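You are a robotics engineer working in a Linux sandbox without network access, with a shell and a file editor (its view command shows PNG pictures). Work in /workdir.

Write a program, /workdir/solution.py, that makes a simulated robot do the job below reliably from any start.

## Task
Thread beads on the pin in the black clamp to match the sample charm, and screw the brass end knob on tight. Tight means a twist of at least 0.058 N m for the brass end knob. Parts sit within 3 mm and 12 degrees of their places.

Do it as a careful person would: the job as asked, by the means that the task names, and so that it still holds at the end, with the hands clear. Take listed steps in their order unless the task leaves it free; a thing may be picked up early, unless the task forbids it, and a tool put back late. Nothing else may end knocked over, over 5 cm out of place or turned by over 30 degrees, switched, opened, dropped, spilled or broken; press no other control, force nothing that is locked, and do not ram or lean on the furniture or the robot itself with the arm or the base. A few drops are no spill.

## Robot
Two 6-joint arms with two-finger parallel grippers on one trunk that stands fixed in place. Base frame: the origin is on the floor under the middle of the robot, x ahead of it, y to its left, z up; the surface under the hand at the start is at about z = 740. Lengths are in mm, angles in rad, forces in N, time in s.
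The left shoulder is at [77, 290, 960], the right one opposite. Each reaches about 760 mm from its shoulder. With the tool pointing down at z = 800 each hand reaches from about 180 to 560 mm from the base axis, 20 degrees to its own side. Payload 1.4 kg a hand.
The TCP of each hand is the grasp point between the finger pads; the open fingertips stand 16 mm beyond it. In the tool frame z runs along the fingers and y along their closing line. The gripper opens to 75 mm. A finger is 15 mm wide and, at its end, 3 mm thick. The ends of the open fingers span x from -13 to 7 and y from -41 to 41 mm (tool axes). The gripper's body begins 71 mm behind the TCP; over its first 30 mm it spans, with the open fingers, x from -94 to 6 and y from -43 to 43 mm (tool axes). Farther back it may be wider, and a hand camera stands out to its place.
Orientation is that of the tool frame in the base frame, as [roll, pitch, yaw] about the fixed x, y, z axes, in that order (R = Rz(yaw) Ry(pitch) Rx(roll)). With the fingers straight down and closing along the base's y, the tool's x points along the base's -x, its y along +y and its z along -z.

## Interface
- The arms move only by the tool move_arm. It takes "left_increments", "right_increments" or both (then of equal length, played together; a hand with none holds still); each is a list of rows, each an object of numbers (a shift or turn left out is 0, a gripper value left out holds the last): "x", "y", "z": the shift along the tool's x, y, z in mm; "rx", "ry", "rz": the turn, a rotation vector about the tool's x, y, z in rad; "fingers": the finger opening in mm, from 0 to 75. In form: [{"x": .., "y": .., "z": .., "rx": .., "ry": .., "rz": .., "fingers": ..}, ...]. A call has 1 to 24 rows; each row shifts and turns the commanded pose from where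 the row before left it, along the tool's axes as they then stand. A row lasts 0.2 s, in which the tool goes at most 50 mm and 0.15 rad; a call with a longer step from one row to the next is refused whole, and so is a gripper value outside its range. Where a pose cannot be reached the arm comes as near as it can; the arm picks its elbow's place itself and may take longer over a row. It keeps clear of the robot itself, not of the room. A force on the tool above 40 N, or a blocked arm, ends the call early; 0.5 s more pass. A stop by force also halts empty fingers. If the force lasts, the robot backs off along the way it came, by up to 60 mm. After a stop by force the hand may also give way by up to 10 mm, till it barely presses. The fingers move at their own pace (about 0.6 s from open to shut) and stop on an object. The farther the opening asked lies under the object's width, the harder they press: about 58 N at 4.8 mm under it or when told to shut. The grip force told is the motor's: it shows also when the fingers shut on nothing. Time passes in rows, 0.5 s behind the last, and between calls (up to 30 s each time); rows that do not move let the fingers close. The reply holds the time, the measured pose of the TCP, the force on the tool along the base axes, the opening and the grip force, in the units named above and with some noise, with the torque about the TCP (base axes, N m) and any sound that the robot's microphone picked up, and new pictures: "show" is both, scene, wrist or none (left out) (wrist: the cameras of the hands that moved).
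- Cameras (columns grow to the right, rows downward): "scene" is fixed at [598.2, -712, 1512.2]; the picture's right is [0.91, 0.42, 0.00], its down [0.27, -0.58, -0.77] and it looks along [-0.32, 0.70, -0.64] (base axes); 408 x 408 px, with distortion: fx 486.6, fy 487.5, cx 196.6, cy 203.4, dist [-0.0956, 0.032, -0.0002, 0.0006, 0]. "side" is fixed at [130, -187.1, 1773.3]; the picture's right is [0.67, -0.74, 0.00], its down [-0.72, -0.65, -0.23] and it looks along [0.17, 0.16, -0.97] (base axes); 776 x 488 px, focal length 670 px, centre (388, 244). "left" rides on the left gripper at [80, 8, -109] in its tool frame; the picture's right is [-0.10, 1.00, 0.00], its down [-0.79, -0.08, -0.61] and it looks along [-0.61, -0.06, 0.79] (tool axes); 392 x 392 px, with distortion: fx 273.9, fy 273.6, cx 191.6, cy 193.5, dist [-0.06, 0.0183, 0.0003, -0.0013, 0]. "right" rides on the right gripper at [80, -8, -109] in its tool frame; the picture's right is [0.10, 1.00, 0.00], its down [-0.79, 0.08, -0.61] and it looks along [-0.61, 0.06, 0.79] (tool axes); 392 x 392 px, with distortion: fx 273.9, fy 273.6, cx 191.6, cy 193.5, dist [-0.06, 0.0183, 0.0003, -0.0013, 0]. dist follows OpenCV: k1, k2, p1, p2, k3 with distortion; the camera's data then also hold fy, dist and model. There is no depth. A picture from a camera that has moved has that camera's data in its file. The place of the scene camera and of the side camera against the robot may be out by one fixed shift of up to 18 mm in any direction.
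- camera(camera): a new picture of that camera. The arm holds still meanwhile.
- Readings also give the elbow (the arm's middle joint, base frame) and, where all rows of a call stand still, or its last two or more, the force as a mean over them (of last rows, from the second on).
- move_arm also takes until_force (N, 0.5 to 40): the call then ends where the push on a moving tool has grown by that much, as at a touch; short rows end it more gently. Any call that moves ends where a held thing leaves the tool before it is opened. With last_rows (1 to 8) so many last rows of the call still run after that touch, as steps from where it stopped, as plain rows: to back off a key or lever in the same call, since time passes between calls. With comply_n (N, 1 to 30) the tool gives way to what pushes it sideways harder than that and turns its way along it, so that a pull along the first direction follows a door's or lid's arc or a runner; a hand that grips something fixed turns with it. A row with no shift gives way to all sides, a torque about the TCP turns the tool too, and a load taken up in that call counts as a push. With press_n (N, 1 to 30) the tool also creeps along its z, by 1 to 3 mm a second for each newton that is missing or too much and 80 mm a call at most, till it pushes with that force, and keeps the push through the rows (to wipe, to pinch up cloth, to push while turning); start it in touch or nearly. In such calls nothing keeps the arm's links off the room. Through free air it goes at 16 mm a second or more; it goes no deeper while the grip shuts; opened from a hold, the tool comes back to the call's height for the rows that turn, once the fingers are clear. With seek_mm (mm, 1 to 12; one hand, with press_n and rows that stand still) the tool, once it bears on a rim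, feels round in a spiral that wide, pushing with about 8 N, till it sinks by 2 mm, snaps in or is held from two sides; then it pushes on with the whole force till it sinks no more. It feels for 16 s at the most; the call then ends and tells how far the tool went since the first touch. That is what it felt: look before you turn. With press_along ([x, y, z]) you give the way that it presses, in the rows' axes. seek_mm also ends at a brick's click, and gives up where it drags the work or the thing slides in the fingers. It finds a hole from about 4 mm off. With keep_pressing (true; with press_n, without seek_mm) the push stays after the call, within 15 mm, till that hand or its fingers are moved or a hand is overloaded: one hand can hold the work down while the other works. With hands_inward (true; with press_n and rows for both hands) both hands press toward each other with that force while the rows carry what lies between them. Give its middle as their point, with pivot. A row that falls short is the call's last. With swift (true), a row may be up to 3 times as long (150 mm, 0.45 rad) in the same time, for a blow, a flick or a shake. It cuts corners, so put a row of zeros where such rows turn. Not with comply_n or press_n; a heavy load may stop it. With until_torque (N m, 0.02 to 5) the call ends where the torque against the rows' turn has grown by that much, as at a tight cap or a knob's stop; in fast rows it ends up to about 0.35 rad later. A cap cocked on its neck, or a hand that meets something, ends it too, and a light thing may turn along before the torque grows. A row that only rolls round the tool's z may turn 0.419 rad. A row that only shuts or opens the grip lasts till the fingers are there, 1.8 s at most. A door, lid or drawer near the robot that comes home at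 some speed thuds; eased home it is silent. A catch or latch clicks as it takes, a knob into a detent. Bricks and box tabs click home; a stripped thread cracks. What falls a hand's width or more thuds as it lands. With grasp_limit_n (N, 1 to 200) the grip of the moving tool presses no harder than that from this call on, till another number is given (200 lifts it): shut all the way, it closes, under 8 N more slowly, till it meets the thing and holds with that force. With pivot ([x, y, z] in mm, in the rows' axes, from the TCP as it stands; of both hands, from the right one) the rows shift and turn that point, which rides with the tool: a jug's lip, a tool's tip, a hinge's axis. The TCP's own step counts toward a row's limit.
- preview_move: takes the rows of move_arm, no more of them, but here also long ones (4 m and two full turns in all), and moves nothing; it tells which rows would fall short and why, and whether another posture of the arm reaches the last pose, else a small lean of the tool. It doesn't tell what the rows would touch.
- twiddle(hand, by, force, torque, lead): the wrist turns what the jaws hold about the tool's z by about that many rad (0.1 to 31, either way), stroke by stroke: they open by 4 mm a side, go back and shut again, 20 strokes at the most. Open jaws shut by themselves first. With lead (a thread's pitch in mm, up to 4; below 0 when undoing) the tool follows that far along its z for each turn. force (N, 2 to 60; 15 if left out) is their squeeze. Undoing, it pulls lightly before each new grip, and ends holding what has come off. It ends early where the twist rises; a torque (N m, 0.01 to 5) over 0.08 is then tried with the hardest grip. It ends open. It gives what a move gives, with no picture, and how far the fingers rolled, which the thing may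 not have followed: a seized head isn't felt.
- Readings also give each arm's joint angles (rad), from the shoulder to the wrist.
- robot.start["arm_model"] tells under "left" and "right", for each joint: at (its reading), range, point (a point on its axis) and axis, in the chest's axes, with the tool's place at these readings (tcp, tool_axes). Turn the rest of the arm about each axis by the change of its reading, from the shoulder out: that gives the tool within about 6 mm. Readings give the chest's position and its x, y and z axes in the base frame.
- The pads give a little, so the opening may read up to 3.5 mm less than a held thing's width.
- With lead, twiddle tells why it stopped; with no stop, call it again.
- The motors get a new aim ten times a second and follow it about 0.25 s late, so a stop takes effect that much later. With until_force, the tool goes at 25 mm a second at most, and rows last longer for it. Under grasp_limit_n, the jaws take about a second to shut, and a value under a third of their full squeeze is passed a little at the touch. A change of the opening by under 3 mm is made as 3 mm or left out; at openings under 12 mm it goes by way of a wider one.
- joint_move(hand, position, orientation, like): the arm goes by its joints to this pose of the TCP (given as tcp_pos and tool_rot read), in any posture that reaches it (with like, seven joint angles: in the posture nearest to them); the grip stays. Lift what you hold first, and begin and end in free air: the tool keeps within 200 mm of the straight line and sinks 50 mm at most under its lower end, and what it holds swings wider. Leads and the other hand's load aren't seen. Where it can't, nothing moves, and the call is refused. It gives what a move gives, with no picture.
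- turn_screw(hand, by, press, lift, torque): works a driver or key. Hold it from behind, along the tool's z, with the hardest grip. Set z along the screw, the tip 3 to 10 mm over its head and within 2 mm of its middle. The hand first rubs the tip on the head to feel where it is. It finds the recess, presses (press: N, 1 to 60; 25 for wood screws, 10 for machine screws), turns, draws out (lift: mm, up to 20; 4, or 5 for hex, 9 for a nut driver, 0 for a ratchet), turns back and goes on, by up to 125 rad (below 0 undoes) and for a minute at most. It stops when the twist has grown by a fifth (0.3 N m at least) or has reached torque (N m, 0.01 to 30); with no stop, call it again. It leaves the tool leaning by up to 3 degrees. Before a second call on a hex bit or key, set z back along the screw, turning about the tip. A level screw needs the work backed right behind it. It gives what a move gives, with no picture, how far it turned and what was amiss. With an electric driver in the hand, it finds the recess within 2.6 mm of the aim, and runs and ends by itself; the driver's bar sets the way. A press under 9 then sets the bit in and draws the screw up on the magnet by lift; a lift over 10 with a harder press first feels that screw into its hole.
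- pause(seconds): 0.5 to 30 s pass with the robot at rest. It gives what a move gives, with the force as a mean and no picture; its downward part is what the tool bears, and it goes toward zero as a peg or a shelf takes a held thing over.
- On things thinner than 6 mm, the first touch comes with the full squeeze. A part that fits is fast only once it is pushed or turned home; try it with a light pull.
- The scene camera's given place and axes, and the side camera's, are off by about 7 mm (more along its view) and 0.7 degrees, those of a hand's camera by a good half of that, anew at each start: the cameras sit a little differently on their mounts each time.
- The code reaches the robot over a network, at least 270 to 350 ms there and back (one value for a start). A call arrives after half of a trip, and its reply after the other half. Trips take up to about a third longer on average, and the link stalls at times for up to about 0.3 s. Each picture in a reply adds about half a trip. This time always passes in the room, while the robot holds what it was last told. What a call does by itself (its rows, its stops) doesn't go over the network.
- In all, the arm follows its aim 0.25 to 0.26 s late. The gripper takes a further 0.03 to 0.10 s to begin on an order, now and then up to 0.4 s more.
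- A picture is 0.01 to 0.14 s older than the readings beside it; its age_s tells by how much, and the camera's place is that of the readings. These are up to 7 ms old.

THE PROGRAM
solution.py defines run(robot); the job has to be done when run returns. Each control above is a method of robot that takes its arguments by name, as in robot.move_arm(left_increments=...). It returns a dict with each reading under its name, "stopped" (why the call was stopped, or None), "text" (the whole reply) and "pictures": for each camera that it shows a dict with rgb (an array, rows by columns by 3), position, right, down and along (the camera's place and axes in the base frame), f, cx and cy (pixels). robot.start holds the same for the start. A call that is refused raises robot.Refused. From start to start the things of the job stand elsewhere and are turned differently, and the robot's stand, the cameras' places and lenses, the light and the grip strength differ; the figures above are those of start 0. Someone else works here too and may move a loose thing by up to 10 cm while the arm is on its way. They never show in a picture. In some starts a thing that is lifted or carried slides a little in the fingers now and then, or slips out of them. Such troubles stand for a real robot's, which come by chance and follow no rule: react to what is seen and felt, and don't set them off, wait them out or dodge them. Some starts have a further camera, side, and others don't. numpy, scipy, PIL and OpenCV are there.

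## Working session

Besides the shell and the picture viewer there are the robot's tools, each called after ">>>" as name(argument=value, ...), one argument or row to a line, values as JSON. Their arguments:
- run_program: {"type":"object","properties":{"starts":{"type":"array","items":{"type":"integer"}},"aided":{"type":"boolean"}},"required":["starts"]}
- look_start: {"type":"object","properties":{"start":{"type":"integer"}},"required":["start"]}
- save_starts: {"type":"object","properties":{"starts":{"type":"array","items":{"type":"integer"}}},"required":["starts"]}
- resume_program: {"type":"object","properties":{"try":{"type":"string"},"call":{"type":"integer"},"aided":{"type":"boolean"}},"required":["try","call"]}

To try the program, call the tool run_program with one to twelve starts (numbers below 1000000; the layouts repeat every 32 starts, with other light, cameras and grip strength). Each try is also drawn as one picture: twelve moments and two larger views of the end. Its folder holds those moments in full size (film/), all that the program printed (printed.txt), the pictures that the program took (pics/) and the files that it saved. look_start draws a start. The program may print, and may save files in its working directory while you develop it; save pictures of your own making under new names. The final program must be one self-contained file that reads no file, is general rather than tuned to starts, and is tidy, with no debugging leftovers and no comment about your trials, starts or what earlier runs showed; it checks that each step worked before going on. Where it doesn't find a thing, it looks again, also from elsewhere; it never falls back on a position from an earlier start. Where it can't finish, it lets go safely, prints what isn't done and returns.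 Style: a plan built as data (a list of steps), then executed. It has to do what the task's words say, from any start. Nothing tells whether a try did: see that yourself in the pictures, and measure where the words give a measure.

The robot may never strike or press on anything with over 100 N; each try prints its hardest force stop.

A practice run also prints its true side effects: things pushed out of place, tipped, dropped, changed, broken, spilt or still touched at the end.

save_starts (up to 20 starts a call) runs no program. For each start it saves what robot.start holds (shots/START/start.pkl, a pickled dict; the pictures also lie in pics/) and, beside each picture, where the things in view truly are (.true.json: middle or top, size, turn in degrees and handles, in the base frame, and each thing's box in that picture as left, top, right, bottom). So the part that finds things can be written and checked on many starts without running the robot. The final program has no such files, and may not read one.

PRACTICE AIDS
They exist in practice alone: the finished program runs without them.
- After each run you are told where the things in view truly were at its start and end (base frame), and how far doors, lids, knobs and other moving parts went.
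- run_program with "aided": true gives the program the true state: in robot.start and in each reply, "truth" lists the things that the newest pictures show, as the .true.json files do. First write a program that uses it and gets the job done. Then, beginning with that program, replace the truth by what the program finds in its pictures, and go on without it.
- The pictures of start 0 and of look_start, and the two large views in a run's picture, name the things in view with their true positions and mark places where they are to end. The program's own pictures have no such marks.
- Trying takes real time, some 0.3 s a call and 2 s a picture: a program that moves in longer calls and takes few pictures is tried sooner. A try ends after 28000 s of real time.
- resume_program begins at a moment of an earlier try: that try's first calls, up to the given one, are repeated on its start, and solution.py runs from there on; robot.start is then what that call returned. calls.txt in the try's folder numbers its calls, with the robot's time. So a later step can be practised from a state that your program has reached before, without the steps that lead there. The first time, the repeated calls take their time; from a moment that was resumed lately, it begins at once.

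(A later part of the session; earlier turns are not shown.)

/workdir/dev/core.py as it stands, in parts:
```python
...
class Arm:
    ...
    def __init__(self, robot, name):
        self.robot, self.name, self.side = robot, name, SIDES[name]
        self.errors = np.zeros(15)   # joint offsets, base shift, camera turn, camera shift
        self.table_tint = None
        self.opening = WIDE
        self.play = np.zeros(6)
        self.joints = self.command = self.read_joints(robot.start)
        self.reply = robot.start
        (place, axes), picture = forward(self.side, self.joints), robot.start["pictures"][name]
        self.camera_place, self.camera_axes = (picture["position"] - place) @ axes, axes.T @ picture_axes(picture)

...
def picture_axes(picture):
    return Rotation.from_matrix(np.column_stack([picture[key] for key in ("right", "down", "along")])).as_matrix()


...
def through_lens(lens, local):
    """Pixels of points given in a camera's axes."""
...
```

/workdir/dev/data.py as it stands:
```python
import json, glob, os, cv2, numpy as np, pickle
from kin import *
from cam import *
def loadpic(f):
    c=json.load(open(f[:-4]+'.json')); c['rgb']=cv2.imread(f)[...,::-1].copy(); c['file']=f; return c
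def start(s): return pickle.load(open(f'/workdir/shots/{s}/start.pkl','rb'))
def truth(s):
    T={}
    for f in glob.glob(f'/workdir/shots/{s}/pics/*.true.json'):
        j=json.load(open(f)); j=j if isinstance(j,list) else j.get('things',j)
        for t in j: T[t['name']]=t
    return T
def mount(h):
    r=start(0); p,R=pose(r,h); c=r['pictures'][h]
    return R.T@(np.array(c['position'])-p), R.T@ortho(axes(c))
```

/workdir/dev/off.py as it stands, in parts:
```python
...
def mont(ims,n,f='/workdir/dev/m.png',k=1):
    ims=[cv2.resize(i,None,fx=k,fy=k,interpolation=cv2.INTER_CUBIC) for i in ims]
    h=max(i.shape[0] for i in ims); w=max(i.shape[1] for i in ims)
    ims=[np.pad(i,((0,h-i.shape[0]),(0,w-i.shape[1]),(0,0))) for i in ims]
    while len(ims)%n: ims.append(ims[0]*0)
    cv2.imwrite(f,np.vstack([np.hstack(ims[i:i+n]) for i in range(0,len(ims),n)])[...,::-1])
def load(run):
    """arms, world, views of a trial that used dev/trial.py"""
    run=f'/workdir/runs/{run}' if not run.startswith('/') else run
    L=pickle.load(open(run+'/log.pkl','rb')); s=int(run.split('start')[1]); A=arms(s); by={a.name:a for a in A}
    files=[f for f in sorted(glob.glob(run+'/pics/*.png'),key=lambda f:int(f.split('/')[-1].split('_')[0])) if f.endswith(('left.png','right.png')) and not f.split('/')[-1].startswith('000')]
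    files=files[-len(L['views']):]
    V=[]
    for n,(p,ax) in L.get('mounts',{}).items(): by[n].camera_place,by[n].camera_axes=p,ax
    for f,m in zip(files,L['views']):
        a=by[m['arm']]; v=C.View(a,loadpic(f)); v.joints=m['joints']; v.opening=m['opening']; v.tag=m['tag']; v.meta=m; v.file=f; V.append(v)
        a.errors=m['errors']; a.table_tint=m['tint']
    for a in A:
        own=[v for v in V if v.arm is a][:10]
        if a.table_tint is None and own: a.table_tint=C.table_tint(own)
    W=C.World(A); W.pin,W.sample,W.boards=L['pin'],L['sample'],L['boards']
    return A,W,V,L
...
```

```bash
cd /workdir/dev; cat > t113.py <<'EOF'
from off import *
import sys,os,json
run='/workdir/runs/'+sys.argv[1]; pin=np.array([float(sys.argv[2]),float(sys.argv[3]),900])
fs=sorted((f for f in glob.glob(run+'/pics/*.png') if f.endswith(('left.png','right.png'))),key=lambda f:int(os.path.basename(f).split('_')[0]))
side=[f.endswith('left.png') for f in fs]; groups=[]; cur=[]
for i in range(1,len(fs)-1):
    if side[i]!=side[i-1] or side[i]!=side[i+1]:
        if cur and i-cur[-1]>2: groups.append(cur); cur=[]
        cur.append(i)
groups.append(cur); groups=[g for g in groups if len(g)>3]
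print([(os.path.basename(fs[g[0]]),len(g)) for g in groups])
if len(sys.argv)>4:
    ims=[]
    for k in sys.argv[4:]:
        g=groups[int(k)]
        for i in range(g[0],g[-1]+1):
            p=loadpic(fs[i]); u=C.through_lens(p,(pin+(0,0,8)-p['position'])@C.picture_axes(p))
            im=cv2.resize(cv2.getRectSubPix(p['rgb'],(110,110),(float(u[0]),float(u[1]))),None,fx=1.5,fy=1.5,interpolation=cv2.INTER_CUBIC)[::-1,::-1].copy()
            cv2.putText(im,os.path.basename(fs[i])[:-4],(2,12),0,0.45,(255,0,0),1); ims.append(im)
    mont(ims[:54],9)
EOF
python t113.py 031_start169 415 -30; python t113.py 031_start170 465 20;  python t113.py 031_start182 365 20; python t113.py 031_start176 515 120;python t113.py 031_start164 515 120;python t113.py 031_start168 515 120
```

```text
[('138_left.png', 5), ('236_right.png', 5), ('300_right.png', 7), ('394_left.png', 13), ('518_right.png', 5), ('636_right.png', 39), ('888_right.png', 5), ('965_right.png', 16), ('1067_right.png', 10)]
[('160_right.png', 9), ('241_left.png', 7), ('326_right.png', 9), ('403_right.png', 50), ('714_left.png', 5), ('797_right.png', 7), ('879_left.png', 7), ('968_right.png', 17)]
[('141_left.png', 11), ('254_left.png', 7), ('345_right.png', 7), ('406_left.png', 9), ('497_left.png', 11), ('578_left.png', 9), ('730_left.png', 12)]
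[('301_left.png', 15), ('399_left.png', 11), ('530_left.png', 7), ('598_left.png', 9), ('694_left.png', 11), ('854_right.png', 5), ('953_left.png', 74)]
[('140_right.png', 11), ('244_left.png', 9), ('327_right.png', 15), ('448_left.png', 7), ('519_left.png', 7), ('605_right.png', 5), ('649_right.png', 4), ('733_right.png', 17)]
[('089_right.png', 4), ('159_right.png', 7), ('260_right.png', 5), ('365_right.png', 15), ('480_left.png', 7), ('557_right.png', 7), ('645_right.png', 9), ('738_left.png', 15)]
```

```bash
cd /workdir/dev; python t113.py 031_start170 465 20 3 >/dev/null; cp m.png m1.png; python t113.py 031_start169 415 -30 5 7 > /dev/null; cp m.png m2.png; python t113.py 031_start176 515 120 6 >/dev/null
```

```text
(no output)
```

View /workdir/dev/m1.png

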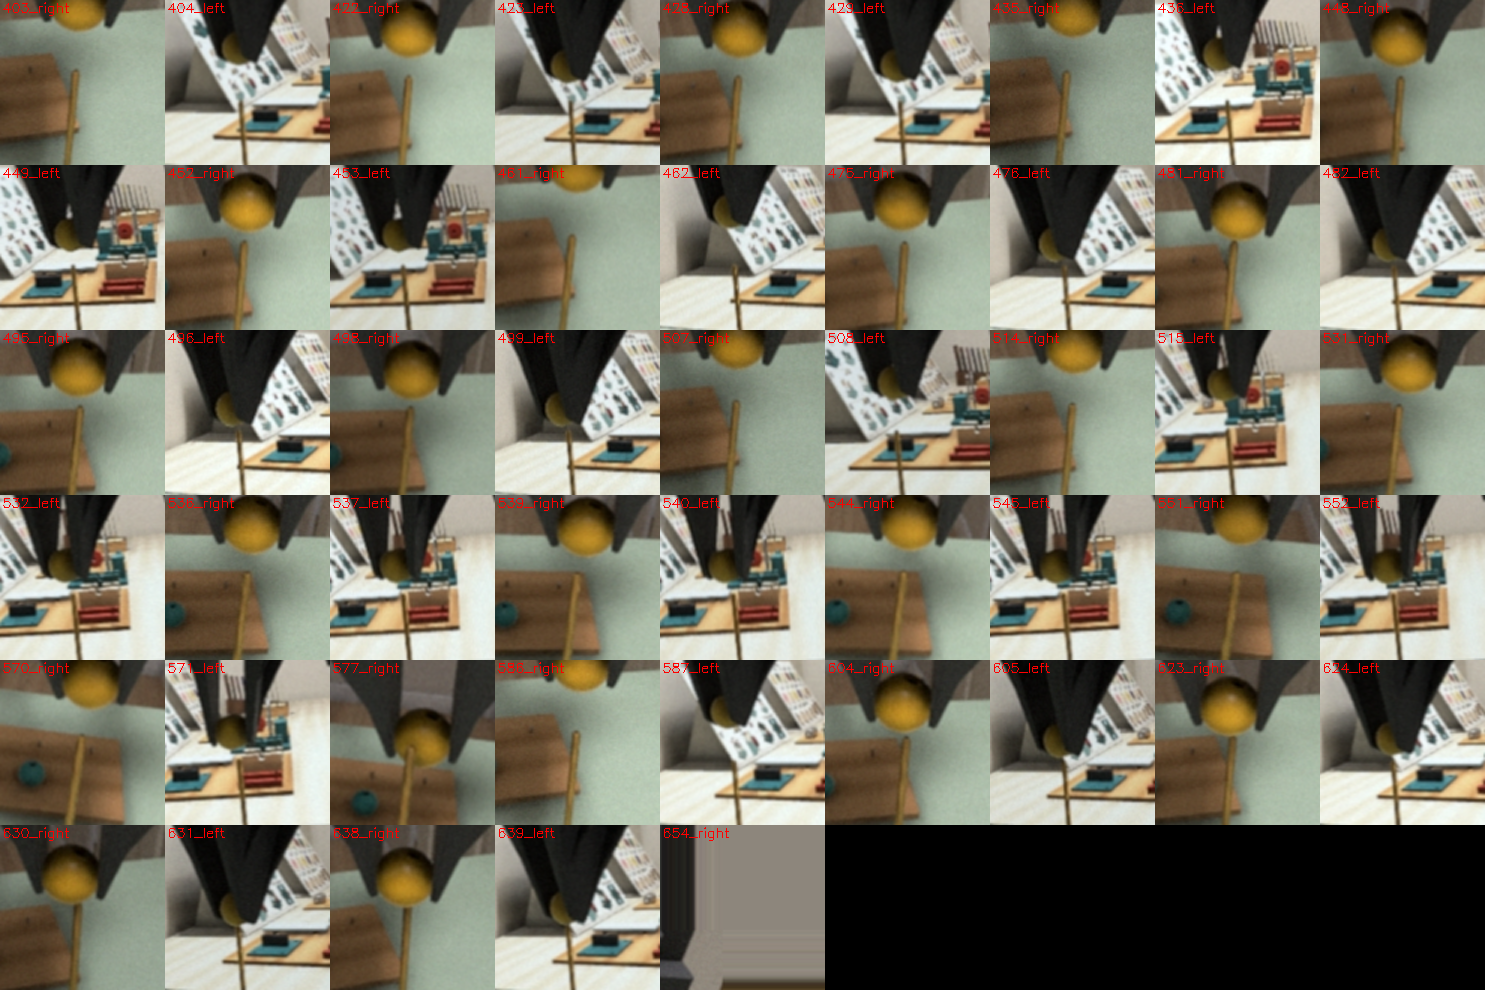

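View /workdir/dev/m2.png

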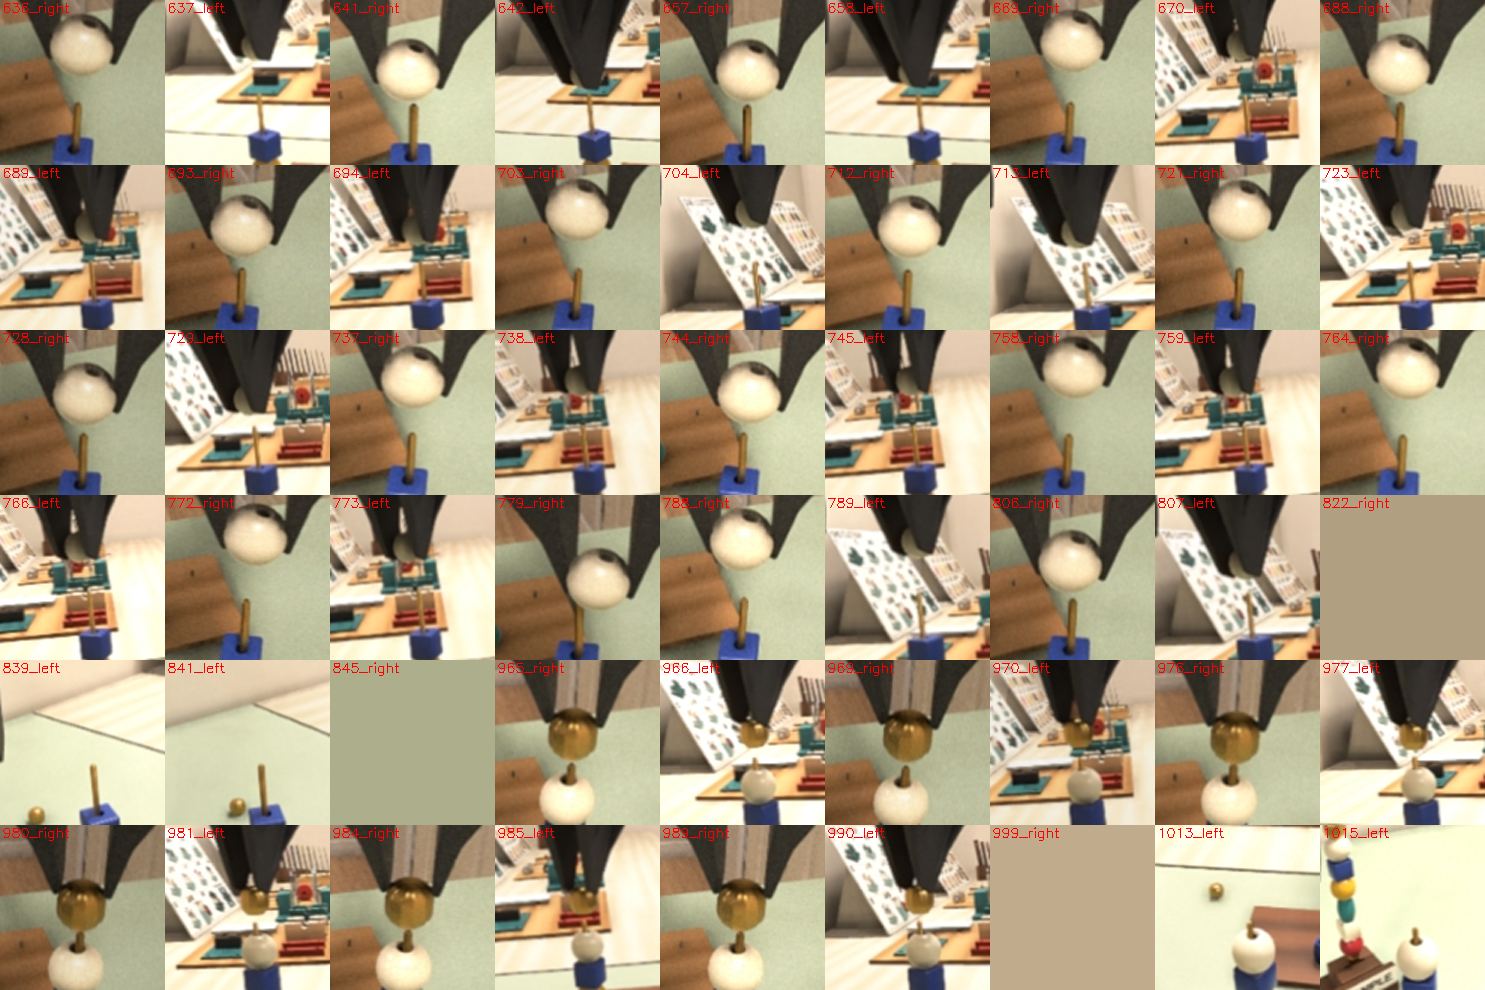

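View /workdir/dev/m.png

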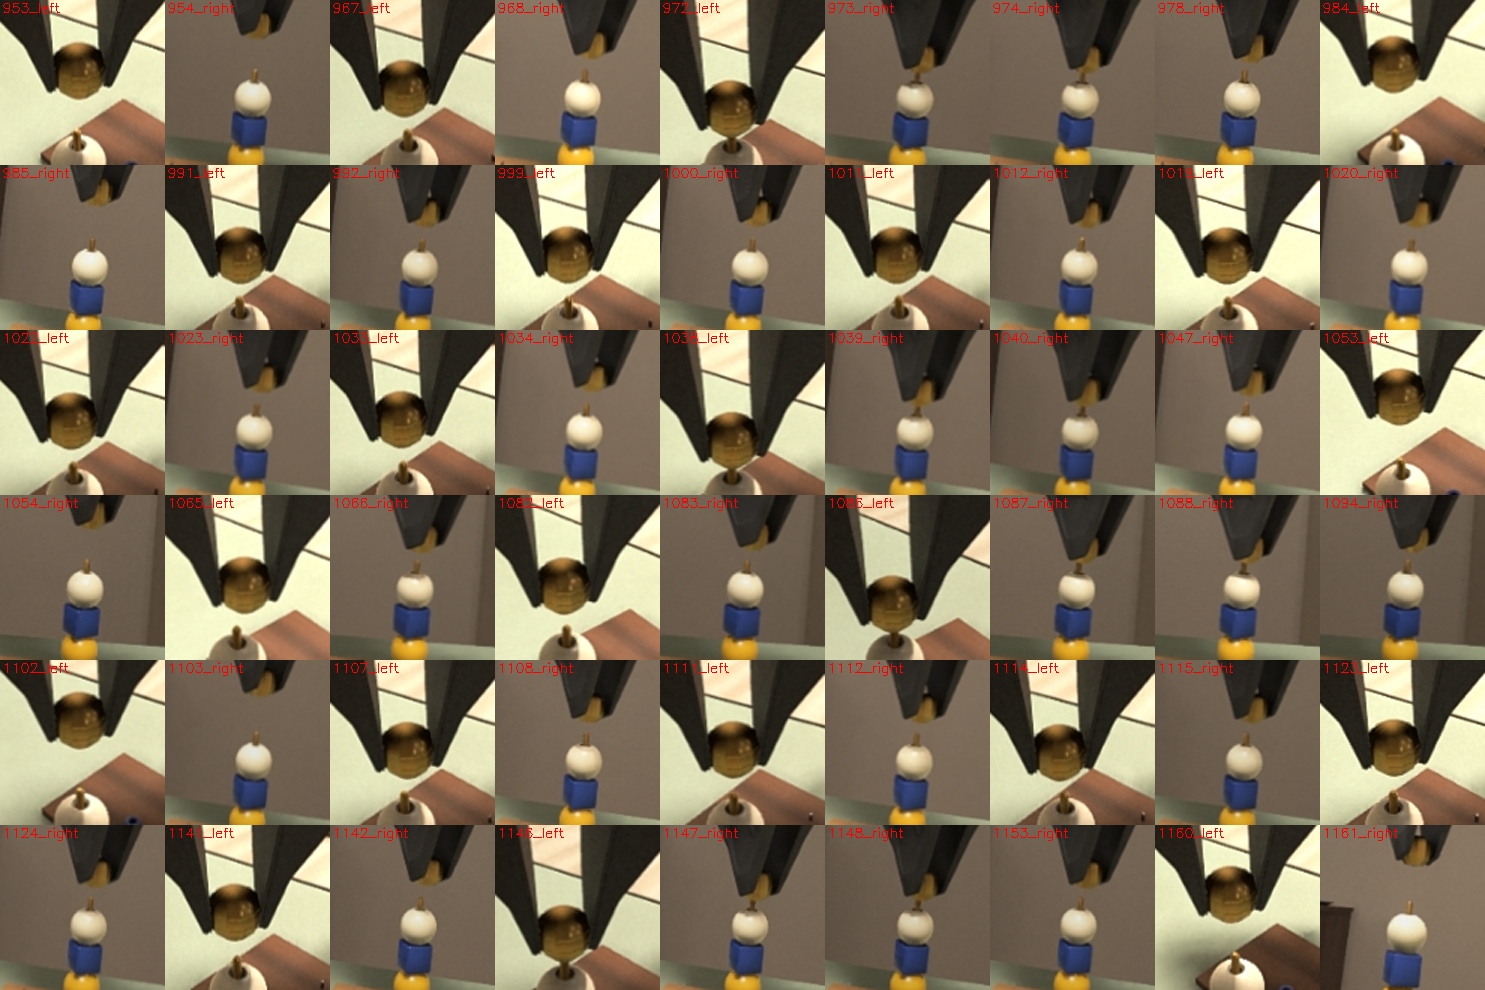

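>>> run_program(
  starts=[209,193,199,171,172,173,174,175],
)

```text
start 209: the program ran to its end; ended at 2237 s after 1306 calls; force stops 0; side effects: none; picture: runs/032_start209/film.png
truly, at the start (base frame, mm): red round bead middle [662.0, -74.0, 749.0], turned -8.0 degrees; cream cube bead middle [421.0, -29.0, 748.0], turned -34.0 degrees; teal barrel bead middle [527.0, -277.0, 751.0], turned 59.0 degrees; yellow round bead middle [455.0, 21.0, 749.0], turned 78.0 degrees; blue cube bead middle [509.0, 223.0, 748.0], turned -121.0 degrees; cream round bead middle [624.0, -24.0, 749.0], turned -137.0 degrees; brass end knob middle [395.0, -237.0, 748.0], turned -46.0 degrees; blue barrel bead middle [535.0, -171.0, 759.0], turned -90.0 degrees; dark bead board middle [535.0, -195.0, 747.0], turned -90.0 degrees; charm pin middle [565.0, -30.0, 826.0], turned -90.0 degrees; red cube bead middle [487.0, 111.0, 756.0], turned -90.0 degrees; teal round bead middle [535.0, 111.0, 757.0], turned -90.0 degrees; pale bead board middle [535.0, 135.0, 747.0], turned -90.0 degrees
truly, at the end (base frame, mm): red round bead middle [565.0, -30.0, 791.0], turned 16.0 degrees; cream cube bead middle [564.0, -30.0, 809.0], turned -49.0 degrees; teal barrel bead middle [565.0, -30.0, 828.0], turned 101.0 degrees; yellow round bead middle [565.0, -30.0, 848.0], turned 51.0 degrees; blue cube bead middle [565.0, -29.0, 866.0], turned 179.0 degrees; cream round bead middle [565.0, -30.0, 883.0], turned 159.0 degrees; brass end knob middle [565.0, -30.0, 901.0], turned -169.0 degrees; dark bead board middle [535.0, -195.0, 747.0], turned -90.0 degrees; blue barrel bead middle [535.0, -171.0, 759.0], turned -90.0 degrees; bearing cap middle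 [595.0, -492.0, 754.0], turned -90.0 degrees; red cube bead middle [487.0, 111.0, 756.0], turned -90.0 degrees; bearing cap middle [595.0, -537.0, 754.0], turned -90.0 degrees
Trouble at the step 'thread the teal barrel bead': the teal part has been moved, and may have rolled over.
The charm matches the sample and its knob is tight.

start 193: the program ran to its end; ended at 1265 s after 684 calls; force stops 0; side effects: none; picture: runs/032_start193/film.png
truly, at the start (base frame, mm): red round bead middle [573.0, -132.0, 749.0], turned 62.0 degrees; cream cube bead middle [274.0, 206.0, 748.0], turned 13.0 degrees; teal barrel bead middle [392.0, 7.0, 759.0], turned -178.0 degrees; yellow round bead middle [595.0, 96.0, 749.0], turned 25.0 degrees; blue cube bead middle [306.0, 70.0, 748.0], turned 124.0 degrees; cream round bead middle [506.0, -1.0, 749.0], turned -57.0 degrees; brass end knob middle [393.0, 87.0, 748.0], turned 31.0 degrees; charm pin middle [465.0, 70.0, 826.0], turned -90.0 degrees; red cube bead middle [387.0, 211.0, 756.0], turned -90.0 degrees; blue barrel bead middle [355.0, -35.0, 759.0], turned -55.0 degrees; dark bead board middle [369.0, -54.0, 747.0], turned -55.0 degrees; teal round bead middle [435.0, 211.0, 757.0], turned -90.0 degrees; pale bead board middle [435.0, 235.0, 747.0], turned -90.0 degrees; sample charm middle [577.0, 163.0, 825.0], turned -65.0 degrees; bearing cap middle [495.0, -392.0, 754.0], turned -90.0 degrees; bearing cap middle [495.0, -437.0, 754.0], turned -90.0 degrees
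truly, at the end (base frame, mm): red round bead middle [466.0, 70.0, 791.0], turned 114.0 degrees; cream cube bead middle [465.0, 71.0, 809.0], turned 29.0 degrees; teal barrel bead middle [464.0, 70.0, 828.0], turned -156.0 degrees; yellow round bead middle [613.0, 130.0, 750.0], turned -95.0 degrees; blue cube bead middle [306.0, 70.0, 748.0], turned 124.0 degrees; cream round bead middle [506.0, -1.0, 749.0], turned -57.0 degrees; brass end knob middle [393.0, 87.0, 748.0], turned 31.0 degrees; red cube bead middle [387.0, 211.0, 756.0], turned -90.0 degrees; bearing cap middle [495.0, -392.0, 754.0], turned -90.0 degrees; bearing cap middle [495.0, -437.0, 754.0], turned -90.0 degrees; pale bead board middle [435.0, 235.0, 747.0], turned -90.0 degrees; teal round bead middle [435.0, 211.0, 757.0], turned -90.0 degrees; short bearing block middle [495.0, -482.0, 766.0], turned -90.0 degrees; short bearing block middle [495.0, -527.0, 766.0], turned -90.0 degrees; tall bearing block middle [495.0, -572.0, 771.0], turned -90.0 degrees; tall bearing block middle [495.0, -617.0, 771.0], turned -90.0 degrees
Trouble at the step 'thread the gold round bead': the fingers did not close on the gold part as they should.
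Trouble at the step 'thread the gold round bead': neither hand can take the gold part where it lies.
Trouble at the step 'thread the gold round bead': neither hand can take the gold part where it lies.
Trouble at the step 'thread the gold round bead': the left hand finds no place to look from.
Trouble at the step 'thread the gold round bead': neither hand can take the gold part where it lies.
Trouble at the step 'thread the gold round bead': neither hand can take the gold part where it lies.
Not done: thread the gold round bead; thread the blue cube bead; thread the cream round bead; screw the end knob on tight; compare the charm with the sample; take the hands clear.

start 199: the program ran to its end; ended at 1956 s after 1140 calls; force stops 0; side effects: none; picture: runs/032_start199/film.png
truly, at the start (base frame, mm): red round bead middle [486.0, 74.0, 749.0], turned -57.0 degrees; cream cube bead middle [461.0, 348.0, 748.0], turned -102.0 degrees; teal barrel bead middle [575.0, -61.0, 751.0], turned 142.0 degrees; yellow round bead middle [421.0, 51.0, 749.0], turned 49.0 degrees; blue cube bead middle [290.0, 59.0, 748.0], turned -87.0 degrees; cream round bead middle [369.0, 187.0, 749.0], turned -23.0 degrees; brass end knob middle [525.0, 134.0, 748.0], turned 129.0 degrees; red cube bead middle [337.0, 261.0, 756.0], turned -90.0 degrees; charm pin middle [415.0, 120.0, 826.0], turned -90.0 degrees; teal round bead middle [385.0, 261.0, 757.0], turned -90.0 degrees; pale bead board middle [385.0, 285.0, 747.0], turned -90.0 degrees; blue barrel bead middle [385.0, -21.0, 759.0], turned -90.0 degrees; dark bead board middle [385.0, -45.0, 747.0], turned -90.0 degrees; sample charm middle [562.0, 218.0, 825.0], turned -87.0 degrees; bearing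 cap middle [445.0, -342.0, 754.0], turned -90.0 degrees
truly, at the end (base frame, mm): red round bead middle [415.0, 119.0, 791.0], turned -118.0 degrees; cream cube bead middle [415.0, 120.0, 809.0], turned 117.0 degrees; teal barrel bead middle [414.0, 120.0, 828.0], turned 179.0 degrees; yellow round bead middle [415.0, 120.0, 848.0], turned 43.0 degrees; blue cube bead middle [414.0, 120.0, 866.0], turned -62.0 degrees; cream round bead middle [414.0, 120.0, 883.0], turned -113.0 degrees; brass end knob middle [415.0, 120.0, 901.0], turned -31.0 degrees; red cube bead middle [337.0, 261.0, 756.0], turned -90.0 degrees; teal round bead middle [385.0, 261.0, 757.0], turned -90.0 degrees; pale bead board middle [385.0, 285.0, 747.0], turned -90.0 degrees; short bearing block middle [445.0, -432.0, 766.0], turned -90.0 degrees; bearing cap middle [445.0, -387.0, 754.0], turned -90.0 degrees; short bearing block middle [445.0, -477.0, 766.0], turned -90.0 degrees; bearing cap middle [445.0, -342.0, 754.0], turned -90.0 degrees; tall bearing block middle [445.0, -522.0, 771.0], turned -90.0 degrees; tall bearing block middle [445.0, -567.0, 771.0], turned -90.0 degrees
The charm matches the sample and its knob is tight.

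start 171: the program ran to its end; ended at 1455 s after 834 calls; force stops 0; side effects: none; picture: runs/032_start171/film.png
truly, at the start (base frame, mm): red round bead middle [496.0, -185.0, 749.0], turned -18.0 degrees; cream cube bead middle [298.0, 73.0, 748.0], turned 129.0 degrees; teal barrel bead middle [441.0, -8.0, 751.0], turned 83.0 degrees; yellow round bead middle [384.0, 18.0, 750.0], turned -49.0 degrees; blue cube bead middle [251.0, -11.0, 748.0], turned -160.0 degrees; cream round bead middle [573.0, -81.0, 749.0], turned 34.0 degrees; brass end knob middle [485.0, 100.0, 748.0], turned -81.0 degrees; charm pin middle [415.0, 70.0, 826.0], turned -90.0 degrees; red cube bead middle [337.0, 211.0, 756.0], turned -90.0 degrees; teal round bead middle [385.0, 211.0, 757.0], turned -90.0 degrees; pale bead board middle [385.0, 235.0, 747.0], turned -90.0 degrees; blue barrel bead middle [385.0, -71.0, 759.0], turned -90.0 degrees; dark bead board middle [385.0, -95.0, 747.0], turned -90.0 degrees; sample charm middle [573.0, 138.0, 825.0], turned -88.0 degrees; bearing cap middle [445.0, -392.0, 754.0], turned -90.0 degrees; bearing cap middle [445.0, -437.0, 754.0], turned -90.0 degrees
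truly, at the end (base frame, mm): red round bead middle [405.0, 83.0, 780.0], turned 60.0 degrees; cream cube bead middle [298.0, 73.0, 748.0], turned 129.0 degrees; teal barrel bead middle [441.0, -8.0, 751.0], turned 83.0 degrees; yellow round bead middle [384.0, 18.0, 750.0], turned -49.0 degrees; blue cube bead middle [251.0, -11.0, 748.0], turned -160.0 degrees; cream round bead middle [573.0, -81.0, 749.0], turned 34.0 degrees; brass end knob middle [485.0, 100.0, 748.0], turned -81.0 degrees; bearing cap middle [445.0, -392.0, 754.0], turned -90.0 degrees; bearing cap middle [445.0, -437.0, 754.0], turned -90.0 degrees; short bearing block middle [445.0, -482.0, 766.0], turned -90.0 degrees; red cube bead middle [337.0, 211.0, 756.0], turned -90.0 degrees; teal round bead middle [385.0, 211.0, 757.0], turned -90.0 degrees; pale bead board middle [385.0, 235.0, 747.0], turned -90.0 degrees; short bearing block middle [445.0, -527.0, 766.0], turned -90.0 degrees; tall bearing block middle [445.0, -572.0, 771.0], turned -90.0 degrees; tall bearing block middle [445.0, -617.0, 771.0], turned -90.0 degrees
Trouble at the step 'thread the red round bead': the bead is not on the pin.
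Trouble at the step 'thread the red round bead': no red round part is to be found.
Trouble at the step 'thread the red round bead': no red round part is to be found.
Trouble at the step 'thread the red round bead': no red round part is to be found.
Trouble at the step 'thread the red round bead': no red round part is to be found.
Trouble at the step 'thread the red round bead': no red round part is to be found.
Not done: thread the red round bead; thread the cream cube bead; thread the teal barrel bead; thread the gold round bead; thread the blue cube bead; thread the cream round bead; screw the end knob on tight; compare the charm with the sample; take the hands clear.

start 172: the program ran to its end; ended at 1884 s after 1134 calls; force stops 0; side effects: none; picture: runs/032_start172/film.png
truly, at the start (base frame, mm): red round bead middle [288.0, -114.0, 749.0], turned 58.0 degrees; cream cube bead middle [386.0, -45.0, 748.0], turned -166.0 degrees; teal barrel bead middle [552.0, -188.0, 751.0], turned 173.0 degrees; yellow round bead middle [317.0, 232.0, 749.0], turned 130.0 degrees; blue cube bead middle [302.0, 136.0, 748.0], turned 115.0 degrees; cream round bead middle [526.0, -50.0, 749.0], turned 142.0 degrees; brass end knob middle [541.0, 13.0, 748.0], turned 46.0 degrees; blue barrel bead middle [435.0, -121.0, 759.0], turned -90.0 degrees; red cube bead middle [387.0, 161.0, 756.0], turned -90.0 degrees; dark bead board middle [435.0, -145.0, 747.0], turned -90.0 degrees; charm pin middle [465.0, 20.0, 826.0], turned -90.0 degrees; teal round bead middle [435.0, 161.0, 757.0], turned -90.0 degrees; pale bead board middle [435.0, 185.0, 747.0], turned -90.0 degrees; sample charm middle [582.0, 147.0, 825.0], turned -106.0 degrees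; bearing cap middle [495.0, -442.0, 754.0], turned -90.0 degrees
truly, at the end (base frame, mm): red round bead middle [466.0, 20.0, 791.0], turned 66.0 degrees; cream cube bead middle [466.0, 20.0, 809.0], turned -158.0 degrees; teal barrel bead middle [465.0, 20.0, 828.0], turned -134.0 degrees; yellow round bead middle [465.0, 20.0, 848.0], turned 109.0 degrees; blue cube bead middle [465.0, 20.0, 866.0], turned 108.0 degrees; cream round bead middle [464.0, 20.0, 883.0], turned -169.0 degrees; brass end knob middle [465.0, 20.0, 901.0], turned -65.0 degrees; bearing cap middle [495.0, -442.0, 754.0], turned -90.0 degrees; red cube bead middle [387.0, 161.0, 756.0], turned -90.0 degrees; bearing cap middle [495.0, -487.0, 754.0], turned -90.0 degrees; short bearing block middle [495.0, -532.0, 766.0], turned -90.0 degrees; pale bead board middle [435.0, 185.0, 747.0], turned -90.0 degrees; teal round bead middle [435.0, 161.0, 757.0], turned -90.0 degrees; short bearing block middle [495.0, -577.0, 766.0], turned -90.0 degrees; dark bead board middle [435.0, -145.0, 747.0], turned -90.0 degrees; tall bearing block middle [495.0, -622.0, 771.0], turned -90.0 degrees
The charm matches the sample and its knob is tight.

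start 173: the program ran to its end; ended at 2203 s after 1328 calls; force stops 0; side effects: none; picture: runs/032_start173/film.png
truly, at the start (base frame, mm): red round bead middle [324.0, -179.0, 749.0], turned 46.0 degrees; cream cube bead middle [485.0, 328.0, 748.0], turned -111.0 degrees; teal barrel bead middle [562.0, -28.0, 751.0], turned 175.0 degrees; yellow round bead middle [371.0, 44.0, 749.0], turned -136.0 degrees; blue cube bead middle [327.0, 168.0, 748.0], turned -100.0 degrees; cream round bead middle [512.0, -95.0, 749.0], turned 97.0 degrees; brass end knob middle [446.0, -81.0, 756.0], turned 66.0 degrees; blue barrel bead middle [359.0, -42.0, 759.0], turned -73.0 degrees; red cube bead middle [387.0, 211.0, 756.0], turned -90.0 degrees; charm pin middle [465.0, 70.0, 826.0], turned -90.0 degrees; dark bead board middle [366.0, -65.0, 747.0], turned -73.0 degrees; teal round bead middle [435.0, 211.0, 757.0], turned -90.0 degrees; pale bead board middle [435.0, 235.0, 747.0], turned -90.0 degrees; sample charm middle [564.0, 113.0, 825.0], turned -96.0 degrees; bearing cap middle [495.0, -392.0, 754.0], turned -90.0 degrees; bearing cap middle [495.0, -437.0, 754.0], turned -90.0 degrees
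truly, at the end (base frame, mm): red round bead middle [466.0, 70.0, 791.0], turned 48.0 degrees; cream cube bead middle [465.0, 69.0, 809.0], turned -157.0 degrees; teal barrel bead middle [465.0, 69.0, 828.0], turned 136.0 degrees; yellow round bead middle [464.0, 70.0, 848.0], turned -147.0 degrees; blue cube bead middle [464.0, 70.0, 866.0], turned -158.0 degrees; cream round bead middle [464.0, 70.0, 883.0], turned 76.0 degrees; brass end knob middle [465.0, 70.0, 901.0], turned -179.0 degrees; red cube bead middle [387.0, 211.0, 756.0], turned -90.0 degrees; bearing cap middle [495.0, -392.0, 754.0], turned -90.0 degrees; bearing cap middle [495.0, -437.0, 754.0], turned -90.0 degrees; pale bead board middle [435.0, 235.0, 747.0], turned -90.0 degrees; short bearing block middle [495.0, -482.0, 766.0], turned -90.0 degrees; teal round bead middle [435.0, 211.0, 757.0], turned -90.0 degrees; short bearing block middle [495.0, -527.0, 766.0], turned -90.0 degrees; tall bearing block middle [495.0, -572.0, 771.0], turned -90.0 degrees; tall bearing block middle [495.0, -617.0, 771.0], turned -90.0 degrees
Trouble at the step 'screw the end knob on tight': the knob did not stay on the pin.
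The charm matches the sample and its knob is tight.

start 174: the program ran to its end; ended at 1909 s after 1133 calls; force stops 0; side effects: none; picture: runs/032_start174/film.png
truly, at the start (base frame, mm): red round bead middle [371.0, -28.0, 757.0], turned -9.0 degrees; cream cube bead middle [329.0, 239.0, 756.0], turned -69.0 degrees; teal barrel bead middle [284.0, -97.0, 751.0], turned -9.0 degrees; yellow round bead middle [301.0, 323.0, 749.0], turned 119.0 degrees; blue cube bead middle [364.0, 122.0, 748.0], turned -124.0 degrees; cream round bead middle [293.0, 3.0, 757.0], turned 109.0 degrees; brass end knob middle [245.0, -12.0, 756.0], turned -16.0 degrees; charm pin middle [415.0, 70.0, 826.0], turned -90.0 degrees; red cube bead middle [347.0, 198.0, 756.0], turned -88.0 degrees; blue barrel bead middle [296.0, 34.0, 759.0], turned -80.0 degrees; teal round bead middle [394.0, 199.0, 757.0], turned -88.0 degrees; dark bead board middle [300.0, 11.0, 747.0], turned -80.0 degrees; pale bead board middle [394.0, 223.0, 747.0], turned -88.0 degrees; sample charm middle [520.0, 218.0, 825.0], turned -85.0 degrees; bearing cap middle [445.0, -392.0, 754.0], turned -90.0 degrees
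truly, at the end (base frame, mm): red round bead middle [415.0, 69.0, 791.0], turned 94.0 degrees; cream cube bead middle [414.0, 70.0, 809.0], turned -152.0 degrees; teal barrel bead middle [415.0, 71.0, 828.0], turned 9.0 degrees; yellow round bead middle [415.0, 71.0, 848.0], turned 1.0 degrees; blue cube bead middle [415.0, 70.0, 866.0], turned -110.0 degrees; cream round bead middle [415.0, 71.0, 883.0], turned 134.0 degrees; brass end knob middle [415.0, 70.0, 901.0], turned -80.0 degrees; bearing cap middle [445.0, -392.0, 754.0], turned -90.0 degrees; bearing cap middle [445.0, -437.0, 754.0], turned -90.0 degrees; short bearing block middle [445.0, -482.0, 766.0], turned -90.0 degrees; red cube bead middle [347.0, 198.0, 756.0], turned -88.0 degrees; pale bead board middle [394.0, 223.0, 747.0], turned -88.0 degrees; teal round bead middle [395.0, 199.0, 757.0], turned -88.0 degrees; short bearing block middle [445.0, -527.0, 766.0], turned -90.0 degrees; tall bearing block middle [445.0, -572.0, 771.0], turned -90.0 degrees; sample charm middle [520.0, 218.0, 825.0], turned -85.0 degrees
Trouble at the step 'thread the red round bead': the fingers did not close on the red part as they should.
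The charm matches the sample and its knob is tight.

start 175: the program ran to its end; ended at 1740 s after 974 calls; force stops 0; side effects: none; picture: runs/032_start175/film.png
truly, at the start (base frame, mm): red round bead middle [356.0, 24.0, 750.0], turned -34.0 degrees; cream cube bead middle [580.0, 222.0, 748.0], turned 82.0 degrees; teal barrel bead middle [266.0, 40.0, 751.0], turned 122.0 degrees; yellow round bead middle [330.0, 99.0, 749.0], turned -175.0 degrees; blue cube bead middle [279.0, 134.0, 748.0], turned -88.0 degrees; cream round bead middle [282.0, -86.0, 749.0], turned -136.0 degrees; brass end knob middle [450.0, 184.0, 748.0], turned 64.0 degrees; red cube bead middle [337.0, 261.0, 756.0], turned -90.0 degrees; teal round bead middle [385.0, 261.0, 757.0], turned -90.0 degrees; blue barrel bead middle [425.0, -18.0, 759.0], turned -62.0 degrees; pale bead board middle [385.0, 285.0, 747.0], turned -90.0 degrees; charm pin middle [415.0, 120.0, 826.0], turned -90.0 degrees; dark bead board middle [437.0, -39.0, 747.0], turned -62.0 degrees; sample charm middle [522.0, 132.0, 825.0], turned -55.0 degrees; bearing cap middle [445.0, -342.0, 754.0], turned -90.0 degrees
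truly, at the end (base frame, mm): red round bead middle [415.0, 121.0, 791.0], turned 157.0 degrees; cream cube bead middle [415.0, 120.0, 809.0], turned 31.0 degrees; teal barrel bead middle [415.0, 120.0, 828.0], turned 144.0 degrees; yellow round bead middle [414.0, 121.0, 848.0], turned -173.0 degrees; blue cube bead middle [414.0, 121.0, 866.0], turned -61.0 degrees; cream round bead middle [415.0, 121.0, 883.0], turned -129.0 degrees; brass end knob middle [415.0, 120.0, 901.0], turned -113.0 degrees; red cube bead middle [337.0, 261.0, 756.0], turned -90.0 degrees; teal round bead middle [385.0, 261.0, 757.0], turned -90.0 degrees; short bearing block middle [445.0, -432.0, 766.0], turned -90.0 degrees; pale bead board middle [385.0, 285.0, 747.0], turned -90.0 degrees; bearing cap middle [445.0, -387.0, 754.0], turned -90.0 degrees; bearing cap middle [445.0, -342.0, 754.0], turned -90.0 degrees; short bearing block middle [445.0, -477.0, 766.0], turned -90.0 degrees; tall bearing block middle [445.0, -522.0, 771.0], turned -90.0 degrees; tall bearing block middle [445.0, -567.0, 771.0], turned -90.0 degrees
The charm matches the sample and its knob is tight.
```

```bash
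cd /workdir/dev; cat > t114.py <<'EOF'
"""crops round a place from a range of a run's pictures: run x y z first last [half]"""
from off import *
import sys,os
run='/workdir/runs/'+sys.argv[1]; P=np.array(sys.argv[2:5],float); lo,hi=int(sys.argv[5]),int(sys.argv[6]); h=int(sys.argv[7]) if len(sys.argv)>7 else 80
num=lambda f:int(os.path.basename(f).split('_')[0])
fs=sorted((f for f in glob.glob(run+'/pics/*.png') if f.endswith(('left.png','right.png')) and lo<=num(f)<=hi),key=num); ims=[]
for f in fs:
    p=loadpic(f); loc=(P-p['position'])@C.picture_axes(p); u=C.through_lens(p,loc)
    if not(0<u[0]<392 and 0<u[1]<392) or np.linalg.norm(loc)>300: continue
    im=cv2.resize(cv2.getRectSubPix(p['rgb'],(2*h,2*h),(float(u[0]),float(u[1]))),(240,240),interpolation=cv2.INTER_CUBIC)[::-1,::-1].copy()
    cv2.putText(im,os.path.basename(f)[:-4],(2,12),0,0.5,(255,0,0),1); ims.append(im)
print(len(ims)); mont(ims[:24],6)
EOF
python t113.py 032_start171 415 70; python t113.py 032_start193 465 70; ls ../runs/032_start171/pics/*.png | xargs -n1 basename | sed 's/_.*t.png//' | sort -n | sed -n 28,75p | tr '\n' ' '; echo; ls ../runs/032_start193/pics/*.png | xargs -n1 basename | sed 's/\.png//' | sort -n | awk -F_ '$1>330' | head -60 | tr '\n' ' '; python t114.py 032_start171 415 70 890 120 260 90
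```

```text
[('176_right.png', 37)]
[('182_right.png', 14), ('303_left.png', 7), ('434_left.png', 5)]
065 067 070 074 077 079 082 085 087 090 092 095 097 100 103 105 107 110 112 114 117 119 121 124 129 131 133 138 140 142 151 166 170 176 177 180 181 200 201 209 210 216 217 226 227 230 231 240 
334_left 345_left 348_left 350_left 352_left 354_left 358_left 361_left 363_left 368_left 382_left 395_left 409_left 422_left 427_left 434_left 435_right 439_left 440_right 446_left 457_left 459_left 461_left 463_left 465_left 471_right 473_right 475_right 483_right 492_right 507_left 509_left 511_left 513_left 515_left 519_left 521_left 524_left 526_left 528_left 530_left 532_left 534_left 536_left 540_right 542_right 544_right 546_right 548_right 550_right 552_right 554_right 556_right 558_right 560_right 562_right 571_left 573_left 575_left 577_left 20
```

View /workdir/dev/m.png

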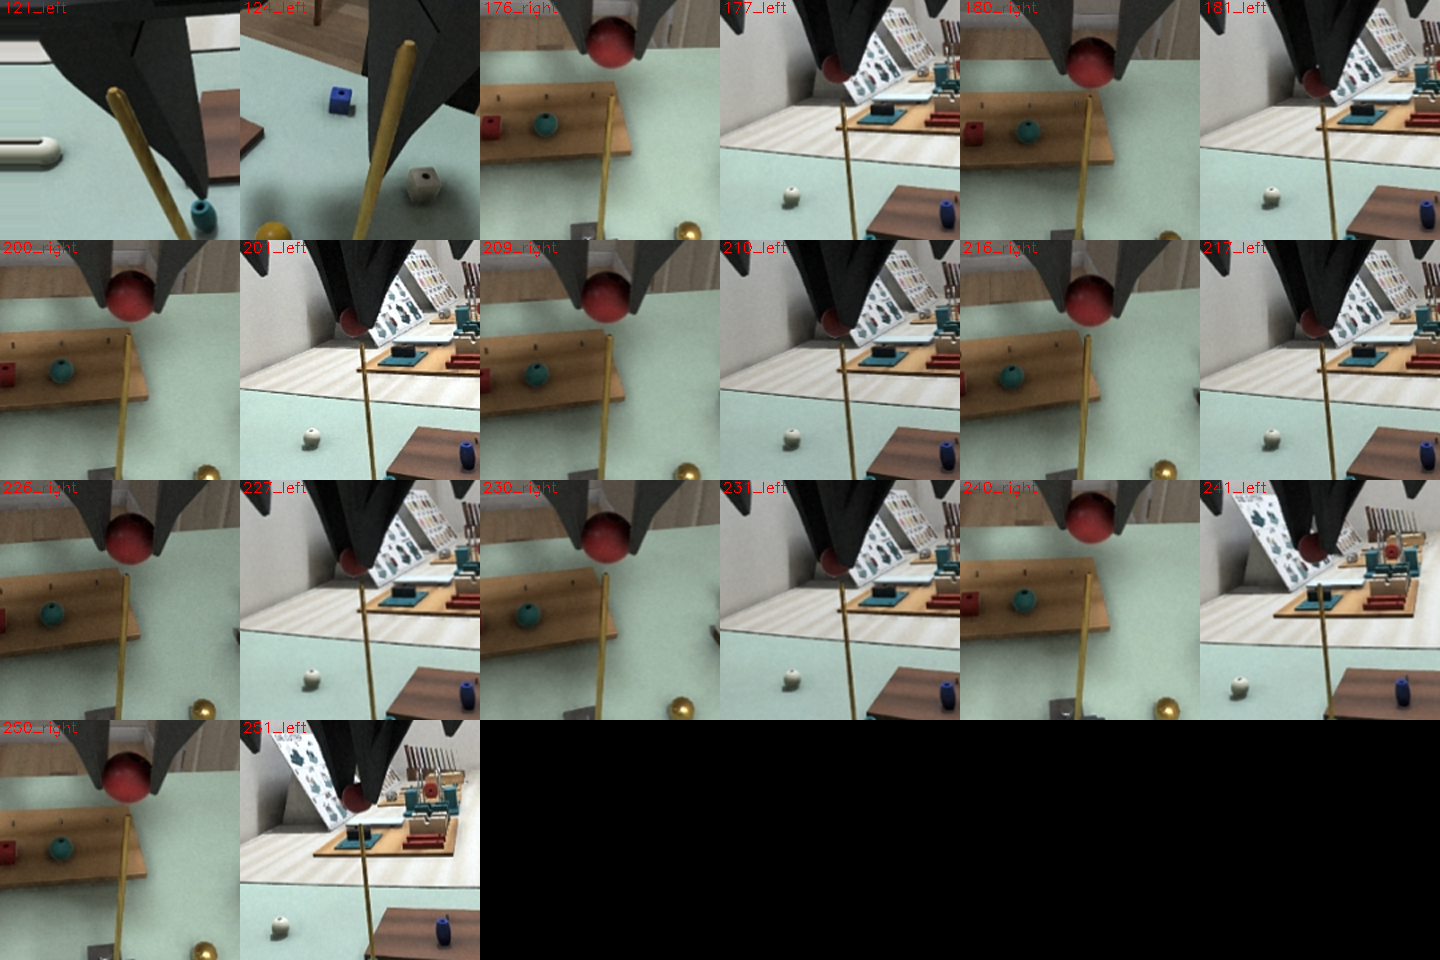

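```bash
cd /workdir/dev; python t114.py 032_start171 415 70 895 252 400 60; cp m.png m1.png; python t114.py 032_start193 597 100 750 455 600 75; sed -n '/^def pin_tip_in/,/^def read_charm/p' ../src/f_fit.py
```

```text
24
28
def pin_tip_in(view, tip, foot, span):
    """Where a picture shows the end of the pin, which is bare from about tip down to foot; and how clearly."""
    scale = view.lens["f"] / np.linalg.norm(tip - view.camera()[0])
    start, way = view.project(tip), unit(view.project(foot) - view.project(tip))
    side = np.array([way[1], -way[0]])
    bare = min(np.linalg.norm(view.project(foot) - start), 30 * scale)
    reach = int(span * scale)
    downs, acrosses = np.arange(-reach - 12, reach + bare + 1), np.arange(-reach - 8, reach + 8.1, 0.25)
    grid = start + downs[:, None, None] * way + acrosses[:, None] * side
    brass, ridge = brass_ridge(view, grid, scale)
    level = np.clip(ridge / 0.25, -0.3, 1)
    sums = np.cumsum(level + 0.2 * np.clip(ridge, 0, 1), axis=0)
    length, rows = int(max(bare - 2, 4)), np.arange(11, 2 * reach + 13)
    near = min(length, 10)
    score = ((sums[rows + length] - sums[rows]) / length + (sums[rows + near] - sums[rows]) / near) / 2
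    score -= (sums[rows] - sums[rows - 8]) / 8 + 0.2 * (downs[rows, None] ** 2 + acrosses ** 2) / reach ** 2
    row, column = np.unravel_index(score[:, 32:-32].argmax(), score[:, 32:-32].shape)
    clarity, row, column = score[row, column + 32], rows[row], column + 32
    columns = column + np.arange(-int(12 * scale), int(12 * scale) + 1)
    strip = brass[row + 2:row + 1 + length, columns]
    strip = strip - np.linspace(strip[:, 0], strip[:, -1], len(columns)).T
    weights = np.maximum(strip - 0.35 * strip.max(1, keepdims=True), 0) + 1e-6
    middles, runs = weights @ acrosses[columns] / weights.sum(1), np.arange(len(weights)) + 1.5
    trust = np.clip(ridge[row + 2:row + 1 + length, column] / 0.3, 0.01, 1)
    design, line = np.column_stack([np.ones(len(runs)), runs]), np.array([np.median(middles), 0])
    for _ in range(3):
        weighed = design.T * trust / (1 + ((middles - design @ line) / 0.3) ** 2)
        line = np.linalg.solve(weighed @ design + np.diag([0, 60]), weighed @ middles)
    profile = ridge[row - 4:row + 6, column]
    share = np.clip(profile / max(np.median(profile[-4:]), 0.05), 0, 1)
    end = downs[row + 3] + 0.5 - share[:-2].sum() + 0.8 * scale
    return moved_to(view, tip, start + end * way + line[0] * side), clarity


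def seen_aside(view, part, middle, axes, way, hidden, rise):
    """How far along way, and how far up, a half hidden part lies from middle in a picture; and how well it shows."""
    pixels, normals = outline(view, part.shape, middle, axes, 64)
    shown = sample(hidden, pixels) < 0.5
    pixels, normals = pixels[shown], normals[shown]
    colour, black = view.masks[part.colour], view.masks["black"]
    slopes = view.project(middle + np.array([way, UP])) - view.project(middle)
    steps = box(np.arange(-7, 7.01, 0.1), np.arange(-1, 1.01, 0.1) * rise, [0])[:, :2]
    moved = pixels + (steps @ slopes)[:, None]
    strength = edge_strength(view, moved, normals)
    score = strength / (strength + 0.05)
    if part.colour == "cream":
        score = score * (1 - sample(black, moved - 1.5 * normals))
    else:
        inside, outside = (sample(colour, moved + step * normals) for step in (-1.5, 2.5))
        score = score * (0.3 + 0.7 * inside) * (1 - 0.5 * outside) + 0.1 * (inside - outside)
    score = score.sum(1) / (len(pixels) + 4) - (steps / (45, 4.7 * rise)) ** 2 @ (1, 1)
    step, design = steps[score.argmax()], normals @ slopes.T
    for span in (1.5, 1.0):
        moved = pixels + step @ slopes
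        offsets, trust = edges(view, moved, normals, span)
        offsets = offsets + design @ step
        if part.colour == "cream":
            trust = trust * (1 - sample(black, moved - 2 * normals))
        else:
            trust = trust * sample(colour, moved - 2.5 * normals) * (1 - 0.8 * sample(black, moved + 2 * normals))
        for _ in range(4):
            weighed = design.T * trust / (1 + ((offsets - design @ step) / (0.3 * span)) ** 2)
            step = np.linalg.solve(weighed @ design + np.diag([0.01, 0.7 / rise ** 2]), weighed @ offsets)
    return step, score.max()


def rise_between(before, after, point):
    """By how much the thing at point has risen between two pictures taken from one place."""
    upward = before.project(point + UP) - before.project(point)
    scale = before.lens["f"] / np.linalg.norm(point - before.camera()[0])
    patch, field = (cv2.getRectSubPix(view.rgb, (2 * int(span * scale) + 1,) * 2, tuple(view.project(point)))
                    for view, span in ((before, 11), (after, 23)))
    misfit = cv2.matchTemplate(field, patch, cv2.TM_SQDIFF_NORMED)
    shift = np.array(cv2.minMaxLoc(misfit)[2]) - len(misfit) // 2
    return shift @ upward / (upward @ upward)


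def front_colours(view, middle):
    """How much each colour shows on the side of an upright column that faces the camera, at middle's height."""
    toward = unit((view.camera()[0] - middle) * (1, 1, 0))
    pixels = view.project(middle + box([7.5], range(-3, 4), range(-3, 4)) @ [toward, np.cross(UP, toward), UP])
    return np.array([sample(view.tones[colour], pixels, 0).mean() for colour in COLOURS])


def flank_fit(view, shape, middle, colour):
    """Lay the flanks of a threaded bead on a picture near middle; returns where it lies and how ill it fits."""
    hidden, across = np.zeros(view.light.shape, np.uint8), unit(np.cross(UP, middle - view.camera()[0]))
    fill_hull(hidden, view.project(middle + box((-30, 30), (-4.5, 4.5), [0])[:, :2] @ [UP, across]), 1)
    spins = turn(2, deg(np.arange(0, 90, 9))) if shape is CUBE else [np.eye(3)]
    return min((place_in(view, shape, middle, axes, 3, colour, hidden) for axes in spins), key=lambda fit: fit[1])


def read_charm(views, knob):
```

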